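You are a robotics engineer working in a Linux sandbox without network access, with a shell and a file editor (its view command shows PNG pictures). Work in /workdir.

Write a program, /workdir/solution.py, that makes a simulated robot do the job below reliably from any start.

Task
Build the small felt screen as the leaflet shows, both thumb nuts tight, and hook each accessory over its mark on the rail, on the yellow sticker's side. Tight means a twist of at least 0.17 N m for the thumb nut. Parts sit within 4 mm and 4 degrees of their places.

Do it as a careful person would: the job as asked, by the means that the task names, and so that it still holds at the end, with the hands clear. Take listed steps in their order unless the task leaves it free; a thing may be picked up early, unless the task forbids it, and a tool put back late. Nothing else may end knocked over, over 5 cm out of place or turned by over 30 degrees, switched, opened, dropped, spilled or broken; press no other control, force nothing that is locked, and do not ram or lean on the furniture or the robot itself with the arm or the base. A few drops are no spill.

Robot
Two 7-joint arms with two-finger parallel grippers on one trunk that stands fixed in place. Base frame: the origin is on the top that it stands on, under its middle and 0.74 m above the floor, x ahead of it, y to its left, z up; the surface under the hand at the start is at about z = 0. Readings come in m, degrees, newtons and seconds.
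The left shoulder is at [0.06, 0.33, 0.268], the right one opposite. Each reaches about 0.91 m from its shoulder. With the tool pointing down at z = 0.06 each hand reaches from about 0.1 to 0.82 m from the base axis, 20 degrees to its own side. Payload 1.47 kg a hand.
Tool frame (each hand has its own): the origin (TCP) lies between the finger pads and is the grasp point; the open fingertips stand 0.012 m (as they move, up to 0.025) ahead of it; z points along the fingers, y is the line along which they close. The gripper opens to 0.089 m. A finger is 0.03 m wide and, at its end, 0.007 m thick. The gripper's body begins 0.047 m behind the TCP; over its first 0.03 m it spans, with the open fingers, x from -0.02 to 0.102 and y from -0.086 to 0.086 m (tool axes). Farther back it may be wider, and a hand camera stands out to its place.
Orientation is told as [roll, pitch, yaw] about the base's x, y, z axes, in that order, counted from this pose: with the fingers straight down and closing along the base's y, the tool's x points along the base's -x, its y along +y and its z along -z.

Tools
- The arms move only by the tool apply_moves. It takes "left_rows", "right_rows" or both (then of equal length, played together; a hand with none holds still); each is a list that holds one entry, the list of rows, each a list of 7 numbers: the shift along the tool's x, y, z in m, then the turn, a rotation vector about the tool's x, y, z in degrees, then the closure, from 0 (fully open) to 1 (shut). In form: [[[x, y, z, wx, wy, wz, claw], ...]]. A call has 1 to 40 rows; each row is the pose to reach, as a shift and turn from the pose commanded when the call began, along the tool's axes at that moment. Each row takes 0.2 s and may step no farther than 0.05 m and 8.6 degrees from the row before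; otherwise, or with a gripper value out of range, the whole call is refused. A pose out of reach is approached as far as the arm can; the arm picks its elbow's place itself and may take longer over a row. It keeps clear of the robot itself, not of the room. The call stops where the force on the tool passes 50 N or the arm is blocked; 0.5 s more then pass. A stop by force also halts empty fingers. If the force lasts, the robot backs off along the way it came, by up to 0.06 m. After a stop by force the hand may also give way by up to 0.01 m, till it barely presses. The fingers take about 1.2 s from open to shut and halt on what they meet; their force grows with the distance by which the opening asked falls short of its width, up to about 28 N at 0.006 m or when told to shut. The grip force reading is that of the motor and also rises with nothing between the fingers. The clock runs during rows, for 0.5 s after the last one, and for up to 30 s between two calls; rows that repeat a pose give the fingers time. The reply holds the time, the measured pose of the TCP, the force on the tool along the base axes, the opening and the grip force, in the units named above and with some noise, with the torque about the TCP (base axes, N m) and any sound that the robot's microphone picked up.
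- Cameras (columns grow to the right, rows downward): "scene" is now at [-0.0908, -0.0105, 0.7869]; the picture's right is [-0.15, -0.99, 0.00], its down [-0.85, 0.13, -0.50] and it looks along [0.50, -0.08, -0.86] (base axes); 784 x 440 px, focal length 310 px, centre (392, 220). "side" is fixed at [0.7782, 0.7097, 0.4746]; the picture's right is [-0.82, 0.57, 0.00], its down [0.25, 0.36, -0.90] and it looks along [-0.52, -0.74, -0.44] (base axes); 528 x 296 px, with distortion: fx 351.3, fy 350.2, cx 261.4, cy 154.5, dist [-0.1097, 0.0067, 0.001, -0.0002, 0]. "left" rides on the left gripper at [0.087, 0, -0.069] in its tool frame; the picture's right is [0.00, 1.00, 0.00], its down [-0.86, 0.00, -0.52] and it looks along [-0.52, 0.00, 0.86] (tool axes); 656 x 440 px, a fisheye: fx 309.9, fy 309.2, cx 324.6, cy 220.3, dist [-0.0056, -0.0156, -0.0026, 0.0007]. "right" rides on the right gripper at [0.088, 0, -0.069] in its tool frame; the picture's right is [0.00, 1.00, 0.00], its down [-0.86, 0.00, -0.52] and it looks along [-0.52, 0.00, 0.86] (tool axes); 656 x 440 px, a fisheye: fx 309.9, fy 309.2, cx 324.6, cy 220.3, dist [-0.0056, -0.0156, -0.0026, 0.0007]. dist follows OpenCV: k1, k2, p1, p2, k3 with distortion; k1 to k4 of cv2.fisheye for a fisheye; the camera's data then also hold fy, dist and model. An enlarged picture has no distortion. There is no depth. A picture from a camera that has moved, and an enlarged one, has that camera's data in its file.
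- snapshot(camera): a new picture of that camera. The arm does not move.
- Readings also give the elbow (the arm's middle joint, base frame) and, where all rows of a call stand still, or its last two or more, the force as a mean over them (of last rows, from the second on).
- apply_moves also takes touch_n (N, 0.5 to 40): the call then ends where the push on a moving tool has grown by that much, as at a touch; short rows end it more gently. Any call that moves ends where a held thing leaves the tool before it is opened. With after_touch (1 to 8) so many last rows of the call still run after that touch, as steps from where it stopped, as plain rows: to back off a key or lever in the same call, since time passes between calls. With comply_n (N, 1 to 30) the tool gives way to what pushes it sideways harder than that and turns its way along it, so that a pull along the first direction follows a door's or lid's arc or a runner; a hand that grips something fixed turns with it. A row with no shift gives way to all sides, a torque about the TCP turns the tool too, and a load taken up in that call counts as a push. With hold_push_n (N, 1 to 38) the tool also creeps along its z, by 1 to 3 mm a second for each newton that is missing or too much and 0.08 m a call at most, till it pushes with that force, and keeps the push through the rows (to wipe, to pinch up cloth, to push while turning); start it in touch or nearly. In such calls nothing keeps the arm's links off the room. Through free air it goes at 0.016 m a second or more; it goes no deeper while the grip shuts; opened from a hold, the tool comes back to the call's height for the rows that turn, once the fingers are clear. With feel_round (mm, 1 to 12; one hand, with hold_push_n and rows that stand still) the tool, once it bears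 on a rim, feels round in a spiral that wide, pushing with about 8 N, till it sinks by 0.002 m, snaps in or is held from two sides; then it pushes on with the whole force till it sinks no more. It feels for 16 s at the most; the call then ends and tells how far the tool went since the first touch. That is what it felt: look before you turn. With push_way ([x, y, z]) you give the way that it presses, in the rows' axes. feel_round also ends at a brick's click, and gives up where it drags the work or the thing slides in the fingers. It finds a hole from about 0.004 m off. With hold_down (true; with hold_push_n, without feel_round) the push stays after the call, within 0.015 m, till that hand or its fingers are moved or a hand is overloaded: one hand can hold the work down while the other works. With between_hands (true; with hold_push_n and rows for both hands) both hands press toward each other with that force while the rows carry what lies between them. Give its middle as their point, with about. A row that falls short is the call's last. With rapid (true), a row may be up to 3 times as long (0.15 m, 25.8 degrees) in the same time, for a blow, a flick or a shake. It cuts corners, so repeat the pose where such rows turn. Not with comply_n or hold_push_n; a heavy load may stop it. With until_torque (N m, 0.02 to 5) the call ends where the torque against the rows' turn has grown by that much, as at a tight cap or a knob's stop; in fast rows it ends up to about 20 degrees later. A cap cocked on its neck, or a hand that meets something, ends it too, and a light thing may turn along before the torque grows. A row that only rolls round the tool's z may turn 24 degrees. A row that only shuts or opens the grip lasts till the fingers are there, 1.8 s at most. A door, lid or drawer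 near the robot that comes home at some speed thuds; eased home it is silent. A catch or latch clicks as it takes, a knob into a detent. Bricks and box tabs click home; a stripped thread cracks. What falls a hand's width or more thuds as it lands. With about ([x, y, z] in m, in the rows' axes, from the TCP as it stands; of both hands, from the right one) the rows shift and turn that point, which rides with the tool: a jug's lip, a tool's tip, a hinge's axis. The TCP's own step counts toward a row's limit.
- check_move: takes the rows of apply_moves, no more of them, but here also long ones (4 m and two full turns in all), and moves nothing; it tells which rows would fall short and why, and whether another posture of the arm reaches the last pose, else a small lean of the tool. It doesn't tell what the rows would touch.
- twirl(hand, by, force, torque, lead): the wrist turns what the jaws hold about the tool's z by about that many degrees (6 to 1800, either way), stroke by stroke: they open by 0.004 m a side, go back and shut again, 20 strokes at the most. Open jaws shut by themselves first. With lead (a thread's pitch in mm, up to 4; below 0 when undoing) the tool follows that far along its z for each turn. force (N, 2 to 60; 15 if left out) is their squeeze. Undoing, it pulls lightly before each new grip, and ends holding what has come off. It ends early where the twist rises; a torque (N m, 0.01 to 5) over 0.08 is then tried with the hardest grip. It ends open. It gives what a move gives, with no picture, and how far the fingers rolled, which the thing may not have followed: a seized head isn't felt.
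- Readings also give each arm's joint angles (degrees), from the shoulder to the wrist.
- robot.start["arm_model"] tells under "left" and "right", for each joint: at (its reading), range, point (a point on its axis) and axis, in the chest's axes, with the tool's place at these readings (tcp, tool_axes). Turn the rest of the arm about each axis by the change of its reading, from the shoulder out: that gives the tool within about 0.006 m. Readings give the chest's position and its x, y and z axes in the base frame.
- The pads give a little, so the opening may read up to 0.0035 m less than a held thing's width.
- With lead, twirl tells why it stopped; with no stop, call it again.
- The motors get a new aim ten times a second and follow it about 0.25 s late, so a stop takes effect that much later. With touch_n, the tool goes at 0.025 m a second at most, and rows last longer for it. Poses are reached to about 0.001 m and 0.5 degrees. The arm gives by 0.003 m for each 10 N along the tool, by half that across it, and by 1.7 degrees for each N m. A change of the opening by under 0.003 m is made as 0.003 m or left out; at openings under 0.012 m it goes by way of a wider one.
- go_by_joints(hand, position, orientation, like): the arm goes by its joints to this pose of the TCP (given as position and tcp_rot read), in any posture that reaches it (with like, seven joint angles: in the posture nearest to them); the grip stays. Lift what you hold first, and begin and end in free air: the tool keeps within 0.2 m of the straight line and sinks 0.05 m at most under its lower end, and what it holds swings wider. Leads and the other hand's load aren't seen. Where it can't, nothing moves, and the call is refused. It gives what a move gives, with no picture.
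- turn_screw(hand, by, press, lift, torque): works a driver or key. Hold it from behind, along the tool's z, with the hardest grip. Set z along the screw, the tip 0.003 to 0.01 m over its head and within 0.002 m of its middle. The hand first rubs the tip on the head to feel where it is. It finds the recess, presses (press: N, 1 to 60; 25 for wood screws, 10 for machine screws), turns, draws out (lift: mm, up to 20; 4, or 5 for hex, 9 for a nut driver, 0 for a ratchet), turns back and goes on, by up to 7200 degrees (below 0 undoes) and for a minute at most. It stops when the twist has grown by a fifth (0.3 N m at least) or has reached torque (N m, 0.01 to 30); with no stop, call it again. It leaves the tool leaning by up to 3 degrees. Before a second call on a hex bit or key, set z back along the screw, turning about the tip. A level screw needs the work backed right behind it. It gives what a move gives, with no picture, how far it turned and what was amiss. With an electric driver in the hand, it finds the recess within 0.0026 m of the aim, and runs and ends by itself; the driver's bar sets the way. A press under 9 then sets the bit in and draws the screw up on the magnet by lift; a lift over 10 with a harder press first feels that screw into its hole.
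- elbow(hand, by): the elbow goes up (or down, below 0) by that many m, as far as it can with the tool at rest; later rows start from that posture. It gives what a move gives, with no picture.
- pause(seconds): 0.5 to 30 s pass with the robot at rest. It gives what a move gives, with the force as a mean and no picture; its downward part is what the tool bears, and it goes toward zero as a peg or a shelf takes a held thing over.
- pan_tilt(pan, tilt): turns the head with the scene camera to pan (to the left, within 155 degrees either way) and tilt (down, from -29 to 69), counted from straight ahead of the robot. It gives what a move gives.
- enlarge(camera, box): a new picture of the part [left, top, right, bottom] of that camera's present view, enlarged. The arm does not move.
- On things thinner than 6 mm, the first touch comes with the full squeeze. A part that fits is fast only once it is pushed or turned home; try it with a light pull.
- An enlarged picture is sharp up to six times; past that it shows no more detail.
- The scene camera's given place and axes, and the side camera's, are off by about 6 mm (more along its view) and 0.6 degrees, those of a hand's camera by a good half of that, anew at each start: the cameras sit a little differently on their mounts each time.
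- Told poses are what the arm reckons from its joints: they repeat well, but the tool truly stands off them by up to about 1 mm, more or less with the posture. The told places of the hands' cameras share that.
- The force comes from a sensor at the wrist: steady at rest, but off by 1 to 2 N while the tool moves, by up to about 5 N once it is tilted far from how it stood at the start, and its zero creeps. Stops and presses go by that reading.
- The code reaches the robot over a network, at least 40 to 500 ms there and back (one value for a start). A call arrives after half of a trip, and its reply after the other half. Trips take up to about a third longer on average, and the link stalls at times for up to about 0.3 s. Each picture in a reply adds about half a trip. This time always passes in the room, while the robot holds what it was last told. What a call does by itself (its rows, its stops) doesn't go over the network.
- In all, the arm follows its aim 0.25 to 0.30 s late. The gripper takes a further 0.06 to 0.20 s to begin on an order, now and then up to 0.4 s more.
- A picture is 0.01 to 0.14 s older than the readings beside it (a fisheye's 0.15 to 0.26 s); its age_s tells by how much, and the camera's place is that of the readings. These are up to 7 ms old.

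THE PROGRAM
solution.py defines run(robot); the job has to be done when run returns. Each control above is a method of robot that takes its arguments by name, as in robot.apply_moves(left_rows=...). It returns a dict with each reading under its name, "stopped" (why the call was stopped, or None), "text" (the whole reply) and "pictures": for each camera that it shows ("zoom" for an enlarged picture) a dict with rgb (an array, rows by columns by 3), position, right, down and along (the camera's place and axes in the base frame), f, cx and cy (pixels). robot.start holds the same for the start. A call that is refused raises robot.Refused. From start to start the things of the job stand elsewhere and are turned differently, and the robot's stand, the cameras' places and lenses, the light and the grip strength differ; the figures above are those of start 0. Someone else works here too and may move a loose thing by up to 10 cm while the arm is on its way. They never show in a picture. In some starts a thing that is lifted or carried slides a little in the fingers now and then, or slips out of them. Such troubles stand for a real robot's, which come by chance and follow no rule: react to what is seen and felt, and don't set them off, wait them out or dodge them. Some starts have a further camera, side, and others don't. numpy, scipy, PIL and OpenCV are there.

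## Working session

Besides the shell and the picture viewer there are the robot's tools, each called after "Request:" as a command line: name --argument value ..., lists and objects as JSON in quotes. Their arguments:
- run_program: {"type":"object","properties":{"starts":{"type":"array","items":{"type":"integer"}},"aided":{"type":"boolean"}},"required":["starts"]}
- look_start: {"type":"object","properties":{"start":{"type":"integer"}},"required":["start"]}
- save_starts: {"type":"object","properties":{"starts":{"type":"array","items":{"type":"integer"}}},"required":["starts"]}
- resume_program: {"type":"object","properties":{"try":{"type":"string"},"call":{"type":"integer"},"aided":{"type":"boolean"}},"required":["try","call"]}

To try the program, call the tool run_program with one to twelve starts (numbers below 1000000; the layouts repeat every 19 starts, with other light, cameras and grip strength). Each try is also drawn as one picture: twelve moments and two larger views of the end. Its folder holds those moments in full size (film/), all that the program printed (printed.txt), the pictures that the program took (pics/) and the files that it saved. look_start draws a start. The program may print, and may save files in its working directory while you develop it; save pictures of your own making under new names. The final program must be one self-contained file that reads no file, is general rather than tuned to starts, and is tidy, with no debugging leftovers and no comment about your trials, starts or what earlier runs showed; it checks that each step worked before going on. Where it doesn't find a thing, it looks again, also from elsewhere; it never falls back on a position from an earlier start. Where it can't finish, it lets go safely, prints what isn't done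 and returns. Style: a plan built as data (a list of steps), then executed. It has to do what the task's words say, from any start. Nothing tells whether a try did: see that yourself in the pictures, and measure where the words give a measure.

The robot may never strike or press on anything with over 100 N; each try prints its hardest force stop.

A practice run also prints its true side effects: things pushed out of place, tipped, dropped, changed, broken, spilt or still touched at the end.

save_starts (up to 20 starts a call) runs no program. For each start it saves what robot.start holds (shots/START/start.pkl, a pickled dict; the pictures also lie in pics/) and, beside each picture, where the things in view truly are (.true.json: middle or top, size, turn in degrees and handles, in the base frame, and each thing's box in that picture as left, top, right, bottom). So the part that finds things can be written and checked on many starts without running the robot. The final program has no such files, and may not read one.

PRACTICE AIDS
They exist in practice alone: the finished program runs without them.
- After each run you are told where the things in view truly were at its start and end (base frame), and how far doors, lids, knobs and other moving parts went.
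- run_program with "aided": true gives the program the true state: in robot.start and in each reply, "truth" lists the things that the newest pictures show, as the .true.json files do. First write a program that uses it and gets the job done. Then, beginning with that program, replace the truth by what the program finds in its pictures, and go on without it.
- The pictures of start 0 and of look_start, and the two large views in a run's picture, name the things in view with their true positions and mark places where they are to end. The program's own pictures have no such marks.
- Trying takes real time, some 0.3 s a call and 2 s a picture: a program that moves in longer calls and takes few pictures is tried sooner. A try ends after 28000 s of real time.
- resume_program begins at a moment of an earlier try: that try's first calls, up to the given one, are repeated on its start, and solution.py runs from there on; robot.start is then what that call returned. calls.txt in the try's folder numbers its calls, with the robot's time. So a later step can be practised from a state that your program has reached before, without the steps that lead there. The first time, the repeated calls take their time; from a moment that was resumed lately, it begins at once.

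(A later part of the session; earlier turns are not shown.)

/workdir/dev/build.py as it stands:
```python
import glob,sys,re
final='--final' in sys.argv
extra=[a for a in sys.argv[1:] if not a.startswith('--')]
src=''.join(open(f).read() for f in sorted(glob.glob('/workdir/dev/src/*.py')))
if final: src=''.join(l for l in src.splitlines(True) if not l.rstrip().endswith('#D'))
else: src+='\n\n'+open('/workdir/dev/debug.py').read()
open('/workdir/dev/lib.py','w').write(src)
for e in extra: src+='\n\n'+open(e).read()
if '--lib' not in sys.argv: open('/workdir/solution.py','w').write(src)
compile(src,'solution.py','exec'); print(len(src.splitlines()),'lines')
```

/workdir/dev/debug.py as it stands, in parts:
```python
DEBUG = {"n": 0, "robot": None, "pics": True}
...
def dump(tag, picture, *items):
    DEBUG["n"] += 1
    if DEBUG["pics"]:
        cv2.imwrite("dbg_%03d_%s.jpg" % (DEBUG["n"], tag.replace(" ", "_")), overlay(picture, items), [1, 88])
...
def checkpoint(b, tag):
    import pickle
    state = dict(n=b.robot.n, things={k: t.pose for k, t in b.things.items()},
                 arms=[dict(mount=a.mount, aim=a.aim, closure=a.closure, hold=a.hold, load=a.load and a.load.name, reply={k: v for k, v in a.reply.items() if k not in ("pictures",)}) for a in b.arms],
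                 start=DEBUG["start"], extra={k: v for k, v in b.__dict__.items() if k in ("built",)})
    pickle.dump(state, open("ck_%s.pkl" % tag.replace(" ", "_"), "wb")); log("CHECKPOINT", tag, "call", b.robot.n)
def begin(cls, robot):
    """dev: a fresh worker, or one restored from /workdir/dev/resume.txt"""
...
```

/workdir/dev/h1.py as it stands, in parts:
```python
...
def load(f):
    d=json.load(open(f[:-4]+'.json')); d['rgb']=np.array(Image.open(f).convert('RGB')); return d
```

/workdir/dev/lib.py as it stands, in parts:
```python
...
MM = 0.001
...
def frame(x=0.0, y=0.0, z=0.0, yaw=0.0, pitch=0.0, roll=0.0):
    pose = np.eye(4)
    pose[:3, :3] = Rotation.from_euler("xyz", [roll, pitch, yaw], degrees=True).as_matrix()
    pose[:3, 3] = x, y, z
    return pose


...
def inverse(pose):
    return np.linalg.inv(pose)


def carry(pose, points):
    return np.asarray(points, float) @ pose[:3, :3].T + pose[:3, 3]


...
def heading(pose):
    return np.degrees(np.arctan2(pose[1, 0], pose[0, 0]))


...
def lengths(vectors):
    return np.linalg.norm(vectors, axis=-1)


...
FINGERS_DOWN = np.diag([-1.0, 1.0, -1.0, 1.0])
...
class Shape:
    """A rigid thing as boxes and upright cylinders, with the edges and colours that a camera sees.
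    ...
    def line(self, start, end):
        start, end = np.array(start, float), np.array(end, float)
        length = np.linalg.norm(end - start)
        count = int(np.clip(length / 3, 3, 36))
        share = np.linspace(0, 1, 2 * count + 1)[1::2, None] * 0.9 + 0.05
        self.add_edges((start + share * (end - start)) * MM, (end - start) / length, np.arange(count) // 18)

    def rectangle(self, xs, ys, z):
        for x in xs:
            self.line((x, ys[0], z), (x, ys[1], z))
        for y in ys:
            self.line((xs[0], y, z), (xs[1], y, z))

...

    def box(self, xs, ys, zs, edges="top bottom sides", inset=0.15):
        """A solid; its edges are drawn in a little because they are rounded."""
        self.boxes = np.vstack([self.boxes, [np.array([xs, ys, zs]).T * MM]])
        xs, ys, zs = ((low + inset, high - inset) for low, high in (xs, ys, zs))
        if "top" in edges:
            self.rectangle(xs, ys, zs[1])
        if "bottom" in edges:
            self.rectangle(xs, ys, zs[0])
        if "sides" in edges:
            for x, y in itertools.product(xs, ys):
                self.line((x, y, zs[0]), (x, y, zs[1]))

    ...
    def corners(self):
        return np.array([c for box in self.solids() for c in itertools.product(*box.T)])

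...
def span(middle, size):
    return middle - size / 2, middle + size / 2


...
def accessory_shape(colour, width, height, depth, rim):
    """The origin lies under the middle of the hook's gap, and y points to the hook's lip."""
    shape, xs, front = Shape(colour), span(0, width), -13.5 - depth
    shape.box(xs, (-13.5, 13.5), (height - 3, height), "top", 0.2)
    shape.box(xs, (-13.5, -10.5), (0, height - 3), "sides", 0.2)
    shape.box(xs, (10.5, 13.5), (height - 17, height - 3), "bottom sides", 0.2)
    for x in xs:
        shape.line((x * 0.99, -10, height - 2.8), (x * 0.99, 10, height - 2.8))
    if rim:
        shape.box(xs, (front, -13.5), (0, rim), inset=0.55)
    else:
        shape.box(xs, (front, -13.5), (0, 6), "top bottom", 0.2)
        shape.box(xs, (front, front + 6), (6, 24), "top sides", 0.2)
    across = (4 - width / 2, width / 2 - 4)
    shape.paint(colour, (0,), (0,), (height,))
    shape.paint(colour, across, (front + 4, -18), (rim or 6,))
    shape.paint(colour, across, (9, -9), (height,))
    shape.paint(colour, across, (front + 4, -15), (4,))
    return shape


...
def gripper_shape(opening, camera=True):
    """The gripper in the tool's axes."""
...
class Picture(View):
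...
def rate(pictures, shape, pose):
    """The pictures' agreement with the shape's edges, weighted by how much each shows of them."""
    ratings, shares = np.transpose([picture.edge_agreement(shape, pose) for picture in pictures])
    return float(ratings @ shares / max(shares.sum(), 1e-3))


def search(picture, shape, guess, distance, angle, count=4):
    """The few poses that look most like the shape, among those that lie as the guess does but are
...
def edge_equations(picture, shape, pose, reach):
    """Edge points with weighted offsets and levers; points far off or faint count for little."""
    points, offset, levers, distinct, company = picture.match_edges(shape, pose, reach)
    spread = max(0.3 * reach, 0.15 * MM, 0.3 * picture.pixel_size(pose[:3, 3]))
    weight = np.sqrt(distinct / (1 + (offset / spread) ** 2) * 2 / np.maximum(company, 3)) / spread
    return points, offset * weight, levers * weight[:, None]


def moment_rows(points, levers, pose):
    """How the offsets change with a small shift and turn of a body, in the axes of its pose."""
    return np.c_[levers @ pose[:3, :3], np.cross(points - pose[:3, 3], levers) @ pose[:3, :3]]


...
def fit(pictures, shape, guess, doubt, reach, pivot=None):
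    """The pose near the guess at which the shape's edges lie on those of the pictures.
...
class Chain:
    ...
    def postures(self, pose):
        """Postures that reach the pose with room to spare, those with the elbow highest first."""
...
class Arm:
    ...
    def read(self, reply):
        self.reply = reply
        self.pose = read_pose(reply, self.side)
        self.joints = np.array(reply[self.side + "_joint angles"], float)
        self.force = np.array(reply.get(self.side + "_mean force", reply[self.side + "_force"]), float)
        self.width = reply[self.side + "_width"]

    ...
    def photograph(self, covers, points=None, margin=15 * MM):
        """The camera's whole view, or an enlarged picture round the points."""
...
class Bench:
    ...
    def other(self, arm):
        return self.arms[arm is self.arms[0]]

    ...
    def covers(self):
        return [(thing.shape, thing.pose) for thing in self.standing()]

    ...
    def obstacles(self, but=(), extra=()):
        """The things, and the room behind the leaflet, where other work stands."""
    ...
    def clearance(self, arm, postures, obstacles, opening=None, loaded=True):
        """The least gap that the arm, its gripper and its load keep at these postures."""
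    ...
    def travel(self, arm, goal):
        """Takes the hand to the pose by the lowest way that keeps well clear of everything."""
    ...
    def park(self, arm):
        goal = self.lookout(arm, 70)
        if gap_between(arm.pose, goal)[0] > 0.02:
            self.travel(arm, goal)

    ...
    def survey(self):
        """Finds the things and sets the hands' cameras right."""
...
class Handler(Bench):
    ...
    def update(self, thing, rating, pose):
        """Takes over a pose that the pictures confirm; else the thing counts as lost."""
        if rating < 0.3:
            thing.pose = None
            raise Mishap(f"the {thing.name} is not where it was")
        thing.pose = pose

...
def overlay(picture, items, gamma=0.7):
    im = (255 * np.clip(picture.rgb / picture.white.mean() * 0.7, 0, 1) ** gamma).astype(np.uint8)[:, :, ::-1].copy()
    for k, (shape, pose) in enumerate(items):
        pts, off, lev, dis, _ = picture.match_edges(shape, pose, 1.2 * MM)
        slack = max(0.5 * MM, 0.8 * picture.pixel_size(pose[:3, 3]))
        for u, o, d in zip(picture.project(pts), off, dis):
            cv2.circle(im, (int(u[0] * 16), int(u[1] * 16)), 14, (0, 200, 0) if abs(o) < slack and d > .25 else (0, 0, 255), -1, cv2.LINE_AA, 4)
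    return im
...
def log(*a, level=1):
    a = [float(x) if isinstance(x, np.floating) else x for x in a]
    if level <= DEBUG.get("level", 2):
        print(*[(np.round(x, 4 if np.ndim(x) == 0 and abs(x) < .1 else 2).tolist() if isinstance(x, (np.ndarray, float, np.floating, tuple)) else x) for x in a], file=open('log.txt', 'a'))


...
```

View /workdir/runs/026_start14/film.png

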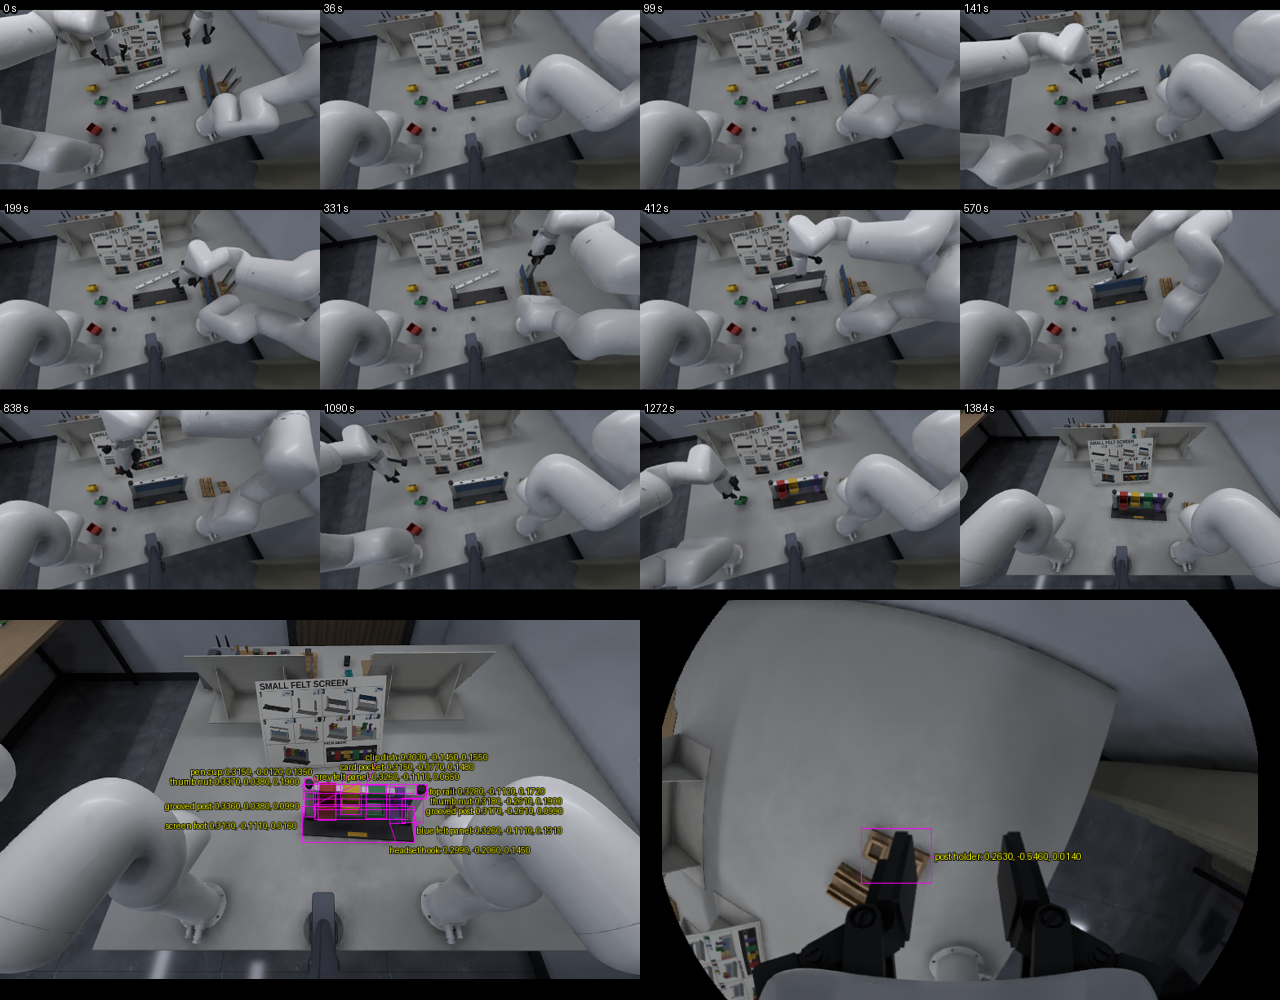

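```bash
cd /workdir; for d in runs/024_start{5,6,7,8,10} runs/026_start{9,11,13,14,16,17,18}; do echo "$d $(grep EVAL $d/log.txt | tr ';' '\n' | grep -E "rail|cup|pocket|dish|hook|post" | sed -E 's/EVAL [0-9/]+//; s/ y-?0//; s/BAD //' | tr '\n' ';')"; grep -E "^CONFIRM (card|pen|head|clip|rail)" $d/log.txt | sed -E 's/CONFIRM [a-z]+ ([a-z]+)/\1/; s/CONFIRM//; s/ [0-9.]+ [0-9.]+ \(/ (/' | tr '\n' ' '; echo; done | sed 's/runs.02._//'
```

```text
start5  post 1,-0,0 y-1 t0; post 1,1,0 y-2 t0; rail 0,-0,0 t0; cup -2,3,-0 t3; pocket -2,1,0 t3; dish 2,1,-0 t3; hook 2,1,-0 t3;
 rail (0.0 0.4 0.0 | -0.66 0.06 0.22) pocket (-0.7 -0.1 0.1 | 2.37 -0.79 -0.18) cup (-1.2 -0.2 0.3 | 2.76 -0.18 -0.28) hook (1.4 -0.1 -0.4 | 2.68 0.04 0.43) dish (-0.0 -0.3 0.2 | -0.89 -0.06 0.59) 
start6  post -0,1,0 y-1 t0; post -1,-1,0 t0; rail -1,0,0 y1 t0; cup -0,1,-0 y1 t4; pocket -2,1,0 y1 t3; dish -3,1,-0 y1 t4; hook -3,3,-0 y1 t4;
 rail (-0.4 -0.1 0.2 | -1.20 0.37 0.16) pocket (-0.3 0.1 -0.0 | 2.48 -0.89 0.08) cup (0.4 -0.2 0.2 | 2.71 0.62 0.43) hook (-1.5 0.5 -0.3 | 2.93 0.02 0.26) dish (-0.5 -0.4 0.2 | -1.38 -0.24 -0.26) 
start7  post -0,-1,0 y-1 t0; post 1,1,0 y-1 t0; rail -1,-0,0 t0; cup -0,2,-0 t4; pocket -0,1,0 t3; dish -0,1,-0 t4; hook -2,1,-0 t4;
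 rail (-0.1 0.1 0.2 | 1.08 -0.08 0.11) pocket (0.1 -0.2 0.3 | 2.58 0.60 0.27) cup (-1.3 -0.2 0.3 | 2.95 0.14 0.46) hook (-0.6 0.6 -0.3 | 2.78 -0.35 -0.39) dish (0.7 -0.2 0.3 | 1.77 0.10 0.34) 
start8  post -0,-0,0 y-1 t0; post -1,-1,0 t0; rail 0,-0,0 t0; cup -2,1,-0 t4; pocket 1,1,0 t3; dish 1,1,-0 t3; hook -0,2,-0 t4;
 rail (-0.0 0.2 -0.3 | -0.79 0.23 0.08) pocket (0.6 -0.1 0.3 | 2.37 0.27 0.27) cup (-0.3 -0.4 0.2 | 1.89 -0.18 -0.03) hook (0.0 0.1 -0.3 | 2.86 -0.19 0.44) dish (0.2 -0.4 -0.1 | -1.17 0.27 0.52) 
start10  post 0,-1,0 y-1 t0; post 1,0,0 y-1 t0; rail -0,-0,0 t0; cup -2,2,-0 t3; pocket -1,1,0 t3; dish 4,1,-0 t3; hook 0,2,-0 t3;
 rail (0.1 0.2 -0.4 | -1.02 -0.18 0.06) pocket (0.1 0.5 0.1 | 3.22 -0.63 0.29) cup (-1.2 -0.1 0.2 | 2.80 -0.37 0.19) hook (-0.0 0.2 -0.3 | 2.87 -0.13 0.40) dish (2.2 -0.2 -0.1 | 2.16 0.61 -0.01) 
start9  post -0,-1,0 y-1 t0; post 1,1,0 y-1 t0; rail 0,1,0 t0; cup 3,3,-0 t3; pocket 2,2,0 t3; dish 2,2,-0 t3; hook -0,3,-0 t3;
 rail (-0.1 -0.2 -0.2 | 0.70 -0.02 -0.05) pocket (1.1 0.1 -0.1 | 2.67 0.85 0.28) cup (0.6 0.3 0.0 | 2.78 0.52 0.15) hook (0.0 0.6 -0.0 | 2.49 0.06 0.36) dish (1.5 -0.0 0.1 | 1.79 0.06 0.50) 
start11  post -0,-1,0 y-1 t0; post -0,1,0 y-1 t0; rail -0,0,0 t0; cup -1,3,-0 t3; pocket 1,2,0 t3; dish 2,2,-0 t4; hook 0,1,-0 t4;
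 rail (-0.1 0.1 -0.1 | -0.61 0.14 -0.06) pocket (0.5 -0.1 -0.0 | 2.69 0.76 0.10) cup (-0.2 0.0 0.2 | 2.51 -0.17 -0.25) hook (0.3 0.5 -0.3 | 2.88 0.18 0.79) dish (1.0 0.2 0.0 | 3.05 0.97 0.15) 
start13  post -0,2,0 y-1 t0; post -0,-1,0 y-1 t0; rail -1,1,0 t0; cup -2,4,-0 t4; pocket 1,2,0 t3; dish -1,1,-0 t4; hook -3,1,-0 t4;
 rail (-0.2 -0.1 -0.3 | 1.26 0.12 -0.02) pocket (0.8 -0.0 0.1 | 2.60 0.71 0.30) cup (-0.8 0.2 0.3 | 3.57 -0.36 0.06) hook (-1.0 0.5 -0.4 | 3.00 -0.35 -0.11) dish (-0.1 -0.2 0.2 | -0.94 -0.00 -0.72) 
start14  post -1,1,0 t1; post -0,1,0 t1; rail 0,3,0 t1; cup -3,4,-0 t3; pocket -2,3,0 t3; dish 3,3,-0 t3; hook -0,4,-0 t3;
 rail (0.0 0.0 0.2 | 0.89 0.01 -0.06) pocket (-0.8 0.1 0.3 | 2.57 -0.48 0.02) cup (-1.5 0.2 -0.1 | 1.94 -0.23 -0.07) hook (0.7 1.4 -0.0 | 1.63 0.29 -0.71) dish (1.9 0.1 0.0 | 2.51 0.01 0.22) 
start16  post -0,0,0 y-1 t0; post 0,1,0 y-1 t0; rail 0,-1,0 t0; cup 2,1,-0 t4; pocket -2,1,0 t3; dish 2,1,-0 t4; hook -0,2,-0 t4;
 rail (-0.3 -0.1 -0.3 | 1.12 0.30 -0.08) pocket (-0.8 -0.1 -0.1 | 2.40 -0.92 -0.13) cup (0.5 -0.2 0.2 | 2.95 0.14 0.47) hook (-0.3 0.4 0.0 | 2.69 -0.01 0.06) dish (1.3 -0.4 0.0 | 0.96 0.22 0.85) 
start17  post -0,-0,0 y-1 t0; post 0,2,0 y-1 t0; rail 1,1,0 t0; cup 1,4,-0 t3; pocket 2,2,0 t3; dish -2,2,-0 t3; hook 1,3,-0 t3;
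 rail (0.2 -0.0 -0.2 | -1.07 0.11 0.05) pocket (0.4 0.3 -0.1 | 2.15 0.70 0.45) cup (0.3 -0.2 0.1 | 2.90 0.56 0.65) hook (0.8 1.1 -0.3 | 2.17 0.02 0.58) dish (-1.8 -0.0 -0.2 | -0.95 -0.03 0.09) 
start18  post 1,-0,0 y-1 t0; post -0,1,0 y-1 t0; rail -0,2,0 t0; cup 3,2,-0 t3; pocket 3,2,0 t3; dish -2,2,-0 t3; hook -1,3,-0 t3;
 rail (0.3 0.0 -0.6 | -0.89 -0.08 0.32) pocket (2.3 0.3 0.0 | 2.40 0.88 0.46) cup (0.5 -0.2 0.2 | 2.64 0.22 0.63) hook (-0.2 0.8 -0.2 | 2.61 -0.32 -0.33) dish (-0.4 0.3 0.2 | -0.90 -0.21 -0.77) 
```

```bash
cd /workdir; cat > dev/acc.py <<'EOF'
import sys,glob,re,numpy as np
from scipy.spatial.transform import Rotation as R
rows={}
for d in sorted(sum([glob.glob('/workdir/runs/%s_*'%a) for a in sys.argv[1:]],[])):
    L=open(d+'/log.txt').read().splitlines(); cur=None; recs={}
    for l in L:
        m=re.match(r'TAKE (.*?) (left|right) \S+ \((.*) \| (.*)\)',l)
        if m:
            e=list(map(float,m[4].split())); M=R.from_euler('xyz',e,degrees=True).as_matrix()
            cur=recs[m[1].split()[-1]]=dict(s=np.sign(M[0,0]),tilt=np.degrees(np.arcsin(M[2,0])),arm=m[2][0],h=[],slide=0,site=[])
        m=re.search(r'true-est (\S+) (\S+) (\S+)',l)
        if m and cur:
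            v=np.array(list(map(float,m.groups())))*(cur['s'],1,1)
            if l.startswith('last'): cur['last']=v
            if l.startswith('hold'): cur['h'].append(v)
            if l.startswith('NOTE slide'): cur['slide']=1
        m=re.match(r'CONFIRM .*?\((\S+) ',l)
        if m and cur: cur['c']=float(m[1])*cur['s']
        if l.startswith('EVAL'):
            for n,x in re.findall(r'(cup|pocket|dish|hook) (-?\d+),',l):
                r=recs.get(n)
                if r and 'c' in r: r['e']=float(x)*r['s']; rows.setdefault(n,[]).append(r)
np.set_printoptions(precision=1,suppress=True)
for n,rs in rows.items():
    print(n,len(rs),'last',np.mean([r['last'] for r in rs],0),np.std([r['last'] for r in rs],0),'hold',np.mean([r['h'][-1] for r in rs if not r['slide']],0),np.std([r['h'][-1] for r in rs if not r['slide']],0),'end %.1f+-%.1f'%(np.mean([r['e'] for r in rs]),np.std([r['e'] for r in rs])),'confirm %.1f'%np.mean([r['c'] for r in rs]))
    print('   ',' '.join('%s%d%s:%.1f/%.1f/%.1f/%d'%(r['arm'],round(r['tilt']),'S'*r['slide'],r['last'][0],r['h'][-1][0],r['c'],r['e']) for r in rs))
EOF
python3 dev/acc.py 024 026
```

```text
cup 12 last [ 0.9 -0.1  0.5] [0.7 0.4 0.1] hold [ 1.1 -0.4  0.1] [0.5 0.7 0.4] end 1.8+-1.0 confirm 0.5
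    r0:-0.7/0.9/1.2/2 l0:0.8/0.7/1.2/2 l-14:1.3/1.5/0.4/0 r0:0.7/0.5/-1.3/0 l0:0.7/1.8/0.3/2 l-28:0.5/0.7/0.2/1 l0:0.6/1.2/0.8/2 l-28:1.8/2.1/1.5/3 l0S:2.3/1.7/0.5/2 l0:1.7/0.6/0.3/1 l0S:0.6/1.0/0.5/3 l0S:0.6/1.1/0.6/3
pocket 12 last [ 0.7  0.1 -0.2] [0.5 0.6 0.1] hold [ 0.8 -0.7 -0.2] [0.5 0.4 0.4] end 1.6+-0.8 confirm 0.7
    r0:-0.5/1.1/-0.1/1 l0:0.4/1.4/0.7/2 l0:0.9/0.5/0.3/2 r0:0.8/0.1/0.1/0 l0S:0.9/0.4/0.6/1 r0:1.0/1.0/0.5/1 r0:1.1/0.2/0.8/1 l0:1.0/1.2/0.8/2 r28S:0.0/1.6/0.8/2 l0:1.3/1.5/0.4/2 l-28S:0.8/1.2/2.3/3 l-14:0.5/0.3/1.1/2
dish 12 last [ 1.2 -0.4  0.4] [0.5 0.3 0.1] hold [ 0.7 -0.7 -0.1] [0.9 0.7 0.3] end 2.0+-1.0 confirm 1.0
    l0S:1.7/3.6/2.2/4 l0:1.2/0.7/-0.0/2 r0:1.4/1.2/0.5/3 r0:1.1/1.0/0.7/0 l-14:0.6/-1.1/0.2/1 l0S:1.3/1.1/1.0/2 l28S:0.8/0.8/0.1/1 l0:1.4/1.4/1.9/3 l0:1.8/1.5/1.3/2 l-28S:1.7/1.5/1.8/2 r0S:1.0/1.5/0.4/2 l-28:0.2/0.1/1.5/2
hook 12 last [ 0.1 -0.3  0.4] [0.4 0.4 0.2] hold [ 0.1 -0.2 -0. ] [0.4 0.3 0.5] end 1.0+-1.2 confirm 0.4
    r0:-0.7/-0.9/-0.0/0 l0:-0.3/-0.0/1.4/2 r0:-0.2/0.0/1.5/3 l0:0.2/0.4/0.6/2 l0:0.1/0.7/0.0/0 l0:0.7/0.1/0.3/0 l-28:-0.4/0.2/1.0/3 r0:-0.0/-0.2/-0.7/0 r0:0.6/0.4/0.3/0 l0:0.5/0.3/0.8/1 r0:0.0/0.3/0.2/1 r0:0.2/-0.2/-0.0/0
```

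```bash
cd /workdir; ls runs/026_start14/*.jpg | tail -32 | xargs -n1 basename | tr '\n' ' '; cat dev/mont.py; cat dev/h1.py
```

```text
dbg_113_hold.jpg dbg_114_hold.jpg dbg_115_screen.jpg dbg_116_site.jpg dbg_117_screen.jpg dbg_118_confirm.jpg dbg_119_match.jpg dbg_120_last_look.jpg dbg_121_hold.jpg dbg_122_hold.jpg dbg_123_screen.jpg dbg_124_site.jpg dbg_125_hold.jpg dbg_126_hold.jpg dbg_127_screen.jpg dbg_128_site.jpg dbg_129_screen.jpg dbg_130_confirm.jpg dbg_131_match.jpg dbg_132_last_look.jpg dbg_133_match.jpg dbg_134_last_look.jpg dbg_135_hold.jpg dbg_136_hold.jpg dbg_137_screen.jpg dbg_138_site.jpg dbg_139_hold.jpg dbg_140_hold.jpg dbg_141_screen.jpg dbg_142_site.jpg dbg_143_screen.jpg dbg_144_confirm.jpg import cv2,numpy as np,glob,sys
pat,a,b,cols,size=sys.argv[1],int(sys.argv[2]),int(sys.argv[3]),int(sys.argv[4]),int(sys.argv[5])
g=float(sys.argv[6]) if len(sys.argv)>6 else 1
f=sorted(glob.glob(pat))[a:b]
ims=[]
for x in f:
    im=cv2.imread(x); im=cv2.resize(im,(size,int(size*im.shape[0]/im.shape[1])),interpolation=cv2.INTER_AREA if size<im.shape[1] else cv2.INTER_CUBIC)
    im=(255*(im/255.)**g).astype(np.uint8)
    cv2.putText(im,x.split('/')[-1][:-4],(3,14),0,0.5,(0,255,255),1); ims.append(im)
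h=max(i.shape[0] for i in ims); ims=[np.pad(i,((0,h-i.shape[0]),(0,0),(0,0))) for i in ims]
while len(ims)%cols: ims.append(ims[0]*0)
cv2.imwrite('/workdir/dev/t.png',np.vstack([np.hstack(ims[i:i+cols]) for i in range(0,len(ims),cols)]))
import sys,json,pickle,glob; sys.path.insert(0,'/workdir/dev')
from lib import *
from PIL import Image
def load(f):
    d=json.load(open(f[:-4]+'.json')); d['rgb']=np.array(Image.open(f).convert('RGB')); return d
```

```bash
cd /workdir; python3 - <<'EOF'
import cv2,numpy as np
d='runs/026_start14/'
ims=[cv2.imread(d+f) for f in ('dbg_133_match.jpg','dbg_134_last_look.jpg','dbg_138_site.jpg','dbg_144_confirm.jpg')]
print([i.shape for i in ims])
ims=[cv2.resize(i,(700,700),interpolation=cv2.INTER_CUBIC) for i in ims]
cv2.imwrite('dev/t.png',np.vstack([np.hstack(ims[:2]),np.hstack(ims[2:])]))
EOF
```

```text
[(656, 656, 3), (656, 656, 3), (656, 656, 3), (656, 656, 3)]
```

View /workdir/dev/t.png

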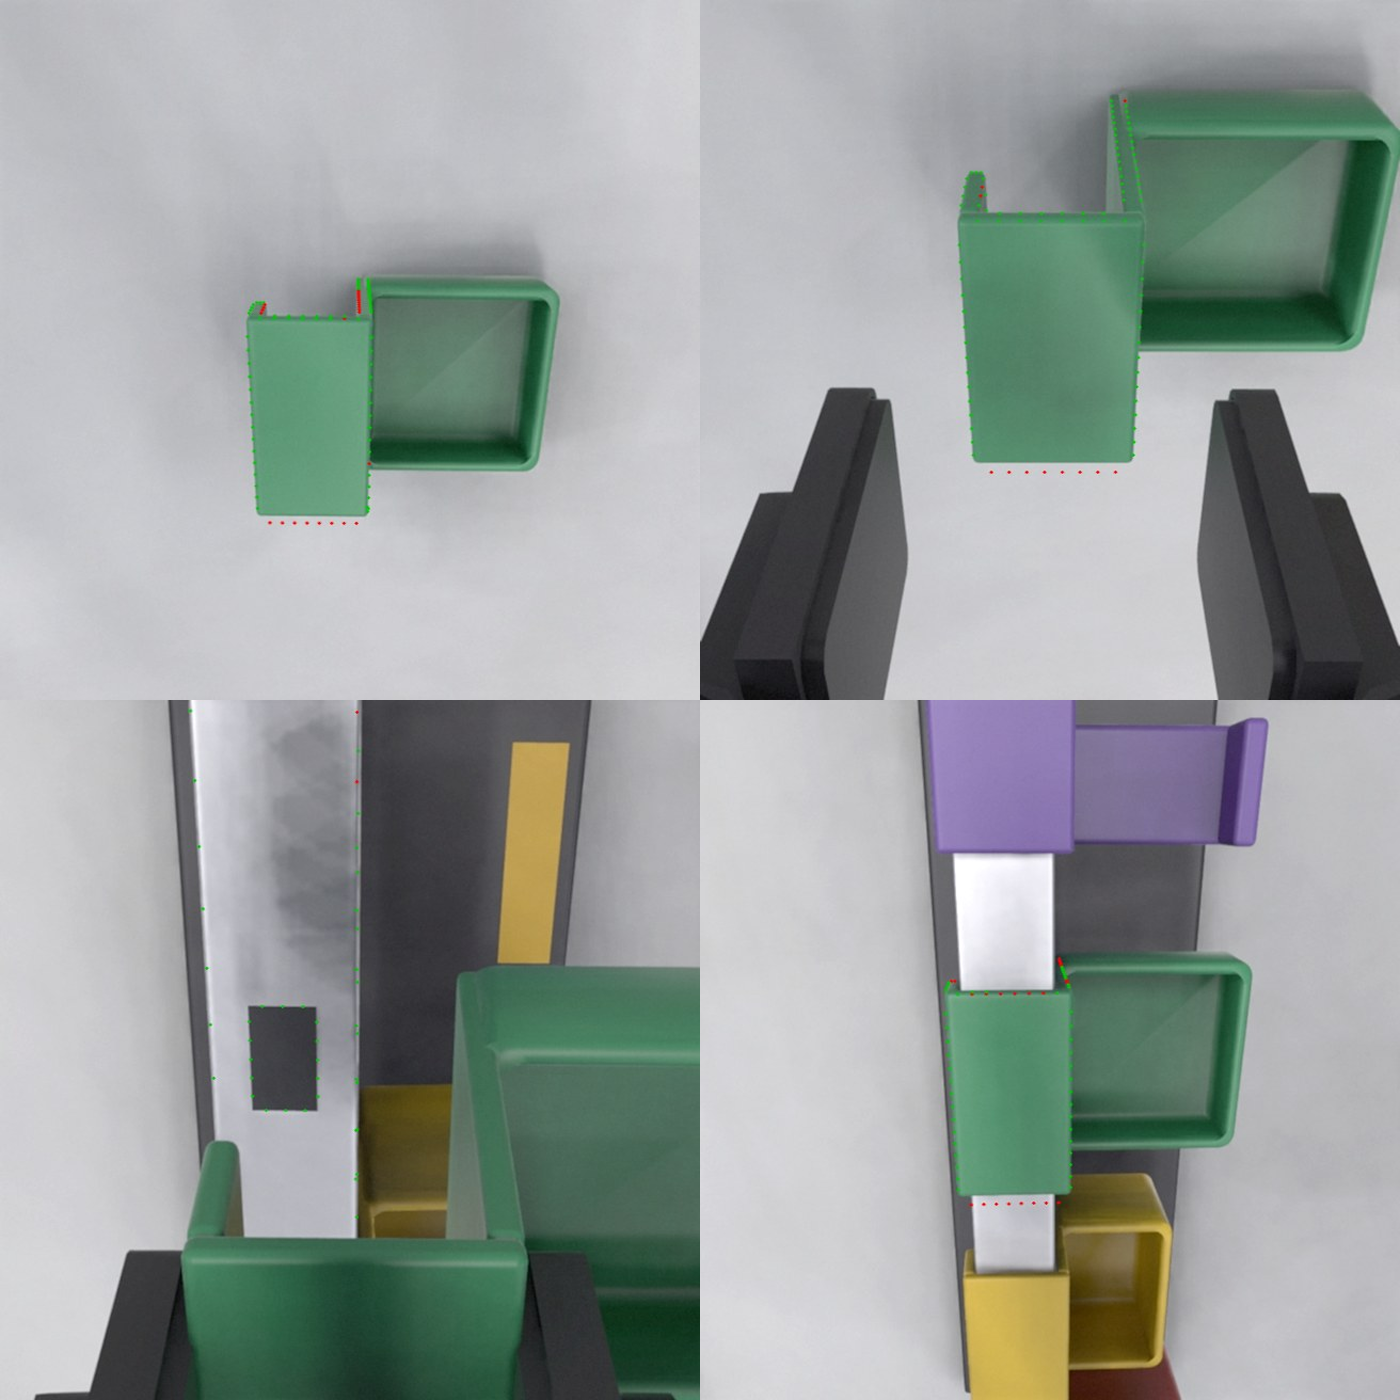

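```bash
cd /workdir; cat >> dev/debug.py <<'EOF'


def stash(tag, picture, **more):
    """dev: keeps a picture with its calibrated camera for offline work"""
    import pickle
    data = dict(rgb=picture.rgb.astype(np.uint8), f=picture.focal[0], fy=picture.focal[1], cx=picture.centre[0] + .5, cy=picture.centre[1] + .5)
    if picture.fisheye is not None: data.update(model="fisheye", dist=picture.fisheye)
    hand = picture.covers()[0]
    pickle.dump(dict(tag=tag, data=data, eye=picture.eye, hand=hand[1], truth=DEBUG.get("last"), **more), open("stash.pkl", "ab"))
EOF
cat > dev/x9.py <<'EOF'
def run(robot):
    b, resumed = begin(Builder, robot)
    b.survey(); checkpoint(b, "survey")
    for name in ("pen cup", "card pocket", "clip dish", "headset hook"):
        thing = b.things[name]
        arm = min(b.arms, key=lambda a: abs(lengths((thing.pose[:3, 3] - a.chain.shoulder)[:2]) - .35))
        b.park(b.other(arm))
        c = thing.shape.corners(); mid = carry(thing.pose, (c.min(0) + c.max(0)) / 2)
        for turn in (0, 90, 180, 270):
            for tilt in (0, 30):
                ray = np.array([-0.52, 0, 0.86])
                pose = frame(*mid, heading(thing.pose) + turn + tilt, -tilt) @ FINGERS_DOWN @ frame(*-(arm.mount[:3, 3] + 0.19 * ray))
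                try:
                    ps = arm.chain.postures(pose)
                    if not len(ps) or b.clearance(arm, ps[0], b.obstacles()) < .012: continue
                    b.travel(arm, pose)
                except Setback: continue
                stash(name, arm.photograph(b.covers, mid, 0.065), pose=thing.pose, width=arm.width)
EOF
python3 dev/build.py dev/x9.py
```

```text
1891 lines
```

Request:
run_program --starts '[16,18]' --aided true

```text
start 16: the program ran to its end; ended at 336 s after 199 calls; force stops 0; side effects: none; picture: runs/027_start16/film.png
truly, at the start (base frame, m): screen foot middle [0.32, 0.018, 0.016], turned -88.0 degrees; grooved post middle [0.392, -0.386, 0.101], turned -58.0 degrees; grooved post middle [0.451, -0.349, 0.101], turned -58.0 degrees; grey felt panel middle [0.33, -0.256, 0.045], turned 8.0 degrees; blue felt panel middle [0.324, -0.209, 0.045], turned 8.0 degrees; top rail middle [0.415, 0.092, 0.007], turned -89.0 degrees; pen cup middle [0.406, 0.483, 0.047], turned -101.0 degrees; card pocket middle [0.246, 0.327, 0.034], turned -58.0 degrees; clip dish middle [0.433, 0.355, 0.027], turned -70.0 degrees; headset hook middle [0.572, 0.337, 0.037], turned -17.0 degrees; thumb nut middle [0.154, -0.045, 0.011], turned 75.0 degrees; thumb nut middle [0.223, -0.104, 0.011], turned -126.0 degrees; leaflet middle [0.584, 0.013, 0.133], turned -89.0 degrees; panel holder middle [0.327, -0.232, 0.014], turned -82.0 degrees; post holder middle [0.421, -0.368, 0.014], turned -58.0 degrees
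truly, at the end (base frame, m): screen foot middle [0.32, 0.018, 0.016], turned -88.0 degrees; grooved post middle [0.392, -0.386, 0.101], turned -58.0 degrees; grooved post middle [0.451, -0.349, 0.101], turned -58.0 degrees; grey felt panel middle [0.33, -0.256, 0.045], turned 8.0 degrees; blue felt panel middle [0.324, -0.209, 0.045], turned 8.0 degrees; top rail middle [0.415, 0.092, 0.007], turned -89.0 degrees; pen cup middle [0.406, 0.483, 0.047], turned -101.0 degrees; card pocket middle [0.246, 0.327, 0.034], turned -58.0 degrees; clip dish middle [0.433, 0.355, 0.027], turned -70.0 degrees; headset hook middle [0.572, 0.337, 0.037], turned -17.0 degrees; thumb nut middle [0.154, -0.045, 0.011], turned 75.0 degrees; thumb nut middle [0.223, -0.104, 0.011], turned -126.0 degrees; leaflet middle [0.886, 0.42, 0.133], turned 90.0 degrees; leaflet middle [0.584, 0.013, 0.133], turned -89.0 degrees

start 18: the program ran to its end; ended at 323 s after 201 calls; force stops 0; side effects: none; picture: runs/027_start18/film.png
truly, at the start (base frame, m): screen foot middle [0.344, -0.09, 0.016], turned -96.0 degrees; grooved post middle [0.188, -0.484, 0.101], turned -83.0 degrees; grooved post middle [0.257, -0.476, 0.101], turned -83.0 degrees; grey felt panel middle [0.382, -0.363, 0.045], turned -1.0 degrees; blue felt panel middle [0.383, -0.315, 0.045], turned -1.0 degrees; top rail middle [0.199, -0.066, 0.007], turned -98.0 degrees; pen cup middle [0.4, 0.292, 0.047], turned -12.0 degrees; card pocket middle [0.179, 0.233, 0.034], turned -76.0 degrees; clip dish middle [0.47, 0.166, 0.027], turned 120.0 degrees; headset hook middle [0.274, 0.196, 0.037], turned -148.0 degrees; thumb nut middle [0.51, -0.091, 0.011], turned -23.0 degrees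; thumb nut middle [0.481, 0.071, 0.011], turned -116.0 degrees; panel holder middle [0.382, -0.339, 0.014], turned -91.0 degrees; leaflet middle [0.663, -0.014, 0.133], turned -92.0 degrees
truly, at the end (base frame, m): screen foot middle [0.344, -0.09, 0.016], turned -96.0 degrees; grooved post middle [0.188, -0.484, 0.101], turned -83.0 degrees; grooved post middle [0.257, -0.476, 0.101], turned -83.0 degrees; grey felt panel middle [0.382, -0.363, 0.045], turned -1.0 degrees; blue felt panel middle [0.383, -0.315, 0.045], turned -1.0 degrees; top rail middle [0.199, -0.066, 0.007], turned -98.0 degrees; pen cup middle [0.4, 0.292, 0.047], turned -12.0 degrees; card pocket middle [0.179, 0.233, 0.034], turned -76.0 degrees; clip dish middle [0.47, 0.166, 0.027], turned 120.0 degrees; headset hook middle [0.274, 0.196, 0.037], turned -148.0 degrees; thumb nut middle [0.51, -0.091, 0.011], turned -23.0 degrees; thumb nut middle [0.481, 0.071, 0.011], turned -116.0 degrees; leaflet middle [0.663, -0.014, 0.133], turned -92.0 degrees
```

```bash
cd /workdir; cat > dev/h3.py <<'EOF'
import sys,pickle,glob; sys.path.insert(0,'/workdir/dev')
import lib
from lib import *
lib.log=lambda *a,**k:None
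def unstash(f):
    out=[]
    with open(f,'rb') as h:
        while True:
            try: d=pickle.load(h)
            except EOFError: return out
            hand=[(gripper_shape(round(d.get('width',.0888),3),camera=False),d['hand'])]
            d['pic']=Picture(d['data'],d['eye'],lambda hand=hand:hand); out.append(d)
def sheet(ims,cols,size,name='/workdir/dev/t.png'):
    ims=[cv2.resize(i,(size,int(size*i.shape[0]/i.shape[1])),interpolation=cv2.INTER_AREA) for i in ims]
    h=max(i.shape[0] for i in ims); ims=[np.pad(i,((0,h-i.shape[0]),(0,0),(0,0))) for i in ims]
    while len(ims)%cols: ims.append(ims[0]*0)
    cv2.imwrite(name,np.vstack([np.hstack(ims[i:i+cols]) for i in range(0,len(ims),cols)]))
EOF
cat > dev/g7.py <<'EOF'
from h3 import *
P={"pen cup":dict(colour="red",w=46,h=93,d=41,rim=75),"card pocket":dict(colour="yellow",w=50,h=68,d=31,rim=40),"clip dish":dict(colour="green",w=48,h=53,d=47,rim=20),"headset hook":dict(colour="purple",w=26,h=73,d=48,rim=0)}
def model(colour,w,h,d,rim,hw,wall,lip,back,fw,fl,ft,base):
    s,xs,front=Shape(colour),span(0,hw),-13.5-d
    s.box(xs,(-back,back),(h-3,h),"top",.2)
    s.box(xs,(-back,-10.5),(0,h-3),"sides",.2)
    s.box(xs,(10.5,back),(h-lip,h-3),"bottom sides",.2)
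    for x in xs: s.line((x*.99,-10,h-2.8),(x*.99,10,h-2.8))
    if rim:
        s.box(span(0,w),(front,-back),(0,rim),"top bottom",.3)
        s.rectangle(span(0,w-2*wall),(front+wall,-back-wall),rim-.2)
    else:
        s.box(span(0,fw),(front,-back),(0,base),"top bottom",.2)
        s.box(span(0,fw),(front,front+ft),(base,fl),"top sides",.2)
    return s
D=sum([unstash(f) for f in sorted(glob.glob('/workdir/runs/027*/stash.pkl'))],[])
ims=[]
for name,p in P.items():
    p.update(hw=p['w']-2*(p['rim']>0),wall=2.3,lip=17,back=13.5,fw=26,fl=24,ft=6,base=6)
    ds=[d for d in D if d['tag']==name]
    keys=['h','d','hw','lip','back']+(['w','rim','wall'] if p['rim'] else ['fw','fl','ft','base'])
    for d in ds: d['p']=d['pose']
    for reach in (2,1.5,1,.8,.7):
        s=model(**p); A=[];B=[]
        for d in ds:
            d['p']=fit([d['pic']],s,d['p'],(3,3,.5,.1,.1,2),2*MM)
        n=len(ds); H=np.zeros((len(keys),len(keys))); g=np.zeros(len(keys))
        for d in ds:
            pts,off,lev=edge_equations(d['pic'],s,d['p'],reach*MM)
            loc=carry(inverse(d['p']),pts); idx=lengths(loc[:,None]-s.points[None]).argmin(1)
            J=[]
            for k in keys:
                q=dict(p); q[k]+=1e-3; s2=model(**q)
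                if len(s2.points)!=len(s.points): q[k]-=2e-3; dd=-(model(**q).points-s.points)/1e-3
                else: dd=(s2.points-s.points)/1e-3
                J.append(((dd[idx]@d['p'][:3,:3].T)*lev).sum(1))
            J=np.array(J).T; M=moment_rows(pts,lev,d['p'])[:,[0,1,2,5]]
            K=np.linalg.inv(M.T@M+np.diag([0,0,1/.0004**2,0]))
            H+=J.T@J-J.T@M@K@M.T@J; g+=J.T@off-J.T@M@K@M.T@off
        step=np.linalg.solve(H+np.eye(len(keys)),g)
        for k,v in zip(keys,step): p[k]+=v
    s=model(**p)
    print(name,len(ds),{k:round(p[k],1) for k in keys},'rate',np.round([rate([d['pic']],s,d['p']) for d in ds],2))
    ims+=[overlay(d['pic'],[(s,d['p'])]) for d in ds[:4]]
sheet(ims,4,400)
EOF
cd dev; python3 g7.py
```

```text
pen cup 16 {'h': np.float64(93.1), 'd': np.float64(41.2), 'hw': np.float64(44.0), 'lip': np.float64(16.9), 'back': np.float64(13.4), 'w': np.float64(46.0), 'rim': np.float64(75.4), 'wall': np.float64(2.2)} rate [0.81 0.83 0.86 0.83 0.81 0.77 0.99 0.97 0.84 0.83 0.81 0.81 0.75 0.74
 1.   0.91]
card pocket 6 {'h': np.float64(67.5), 'd': np.float64(31.6), 'hw': np.float64(48.3), 'lip': np.float64(16.9), 'back': np.float64(13.6), 'w': np.float64(50.5), 'rim': np.float64(39.3), 'wall': np.float64(2.7)} rate [0.86 0.86 0.96 0.97 0.81 0.95]
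clip dish 14 {'h': np.float64(52.8), 'd': np.float64(47.7), 'hw': np.float64(46.2), 'lip': np.float64(16.8), 'back': np.float64(13.4), 'w': np.float64(48.4), 'rim': np.float64(19.7), 'wall': np.float64(2.6)} rate [0.85 0.84 0.84 0.82 0.8  0.98 0.92 0.86 0.86 0.84 0.83 0.9  0.98 0.9 ]
headset hook 11 {'h': np.float64(72.8), 'd': np.float64(48.5), 'hw': np.float64(26.1), 'lip': np.float64(16.8), 'back': np.float64(13.5), 'fw': np.float64(26.0), 'fl': np.float64(24.4), 'ft': np.float64(5.5), 'base': np.float64(5.3)} rate [0.88 0.9  0.96 0.9  0.87 0.89 0.95 0.9  0.93 1.   0.83]
```

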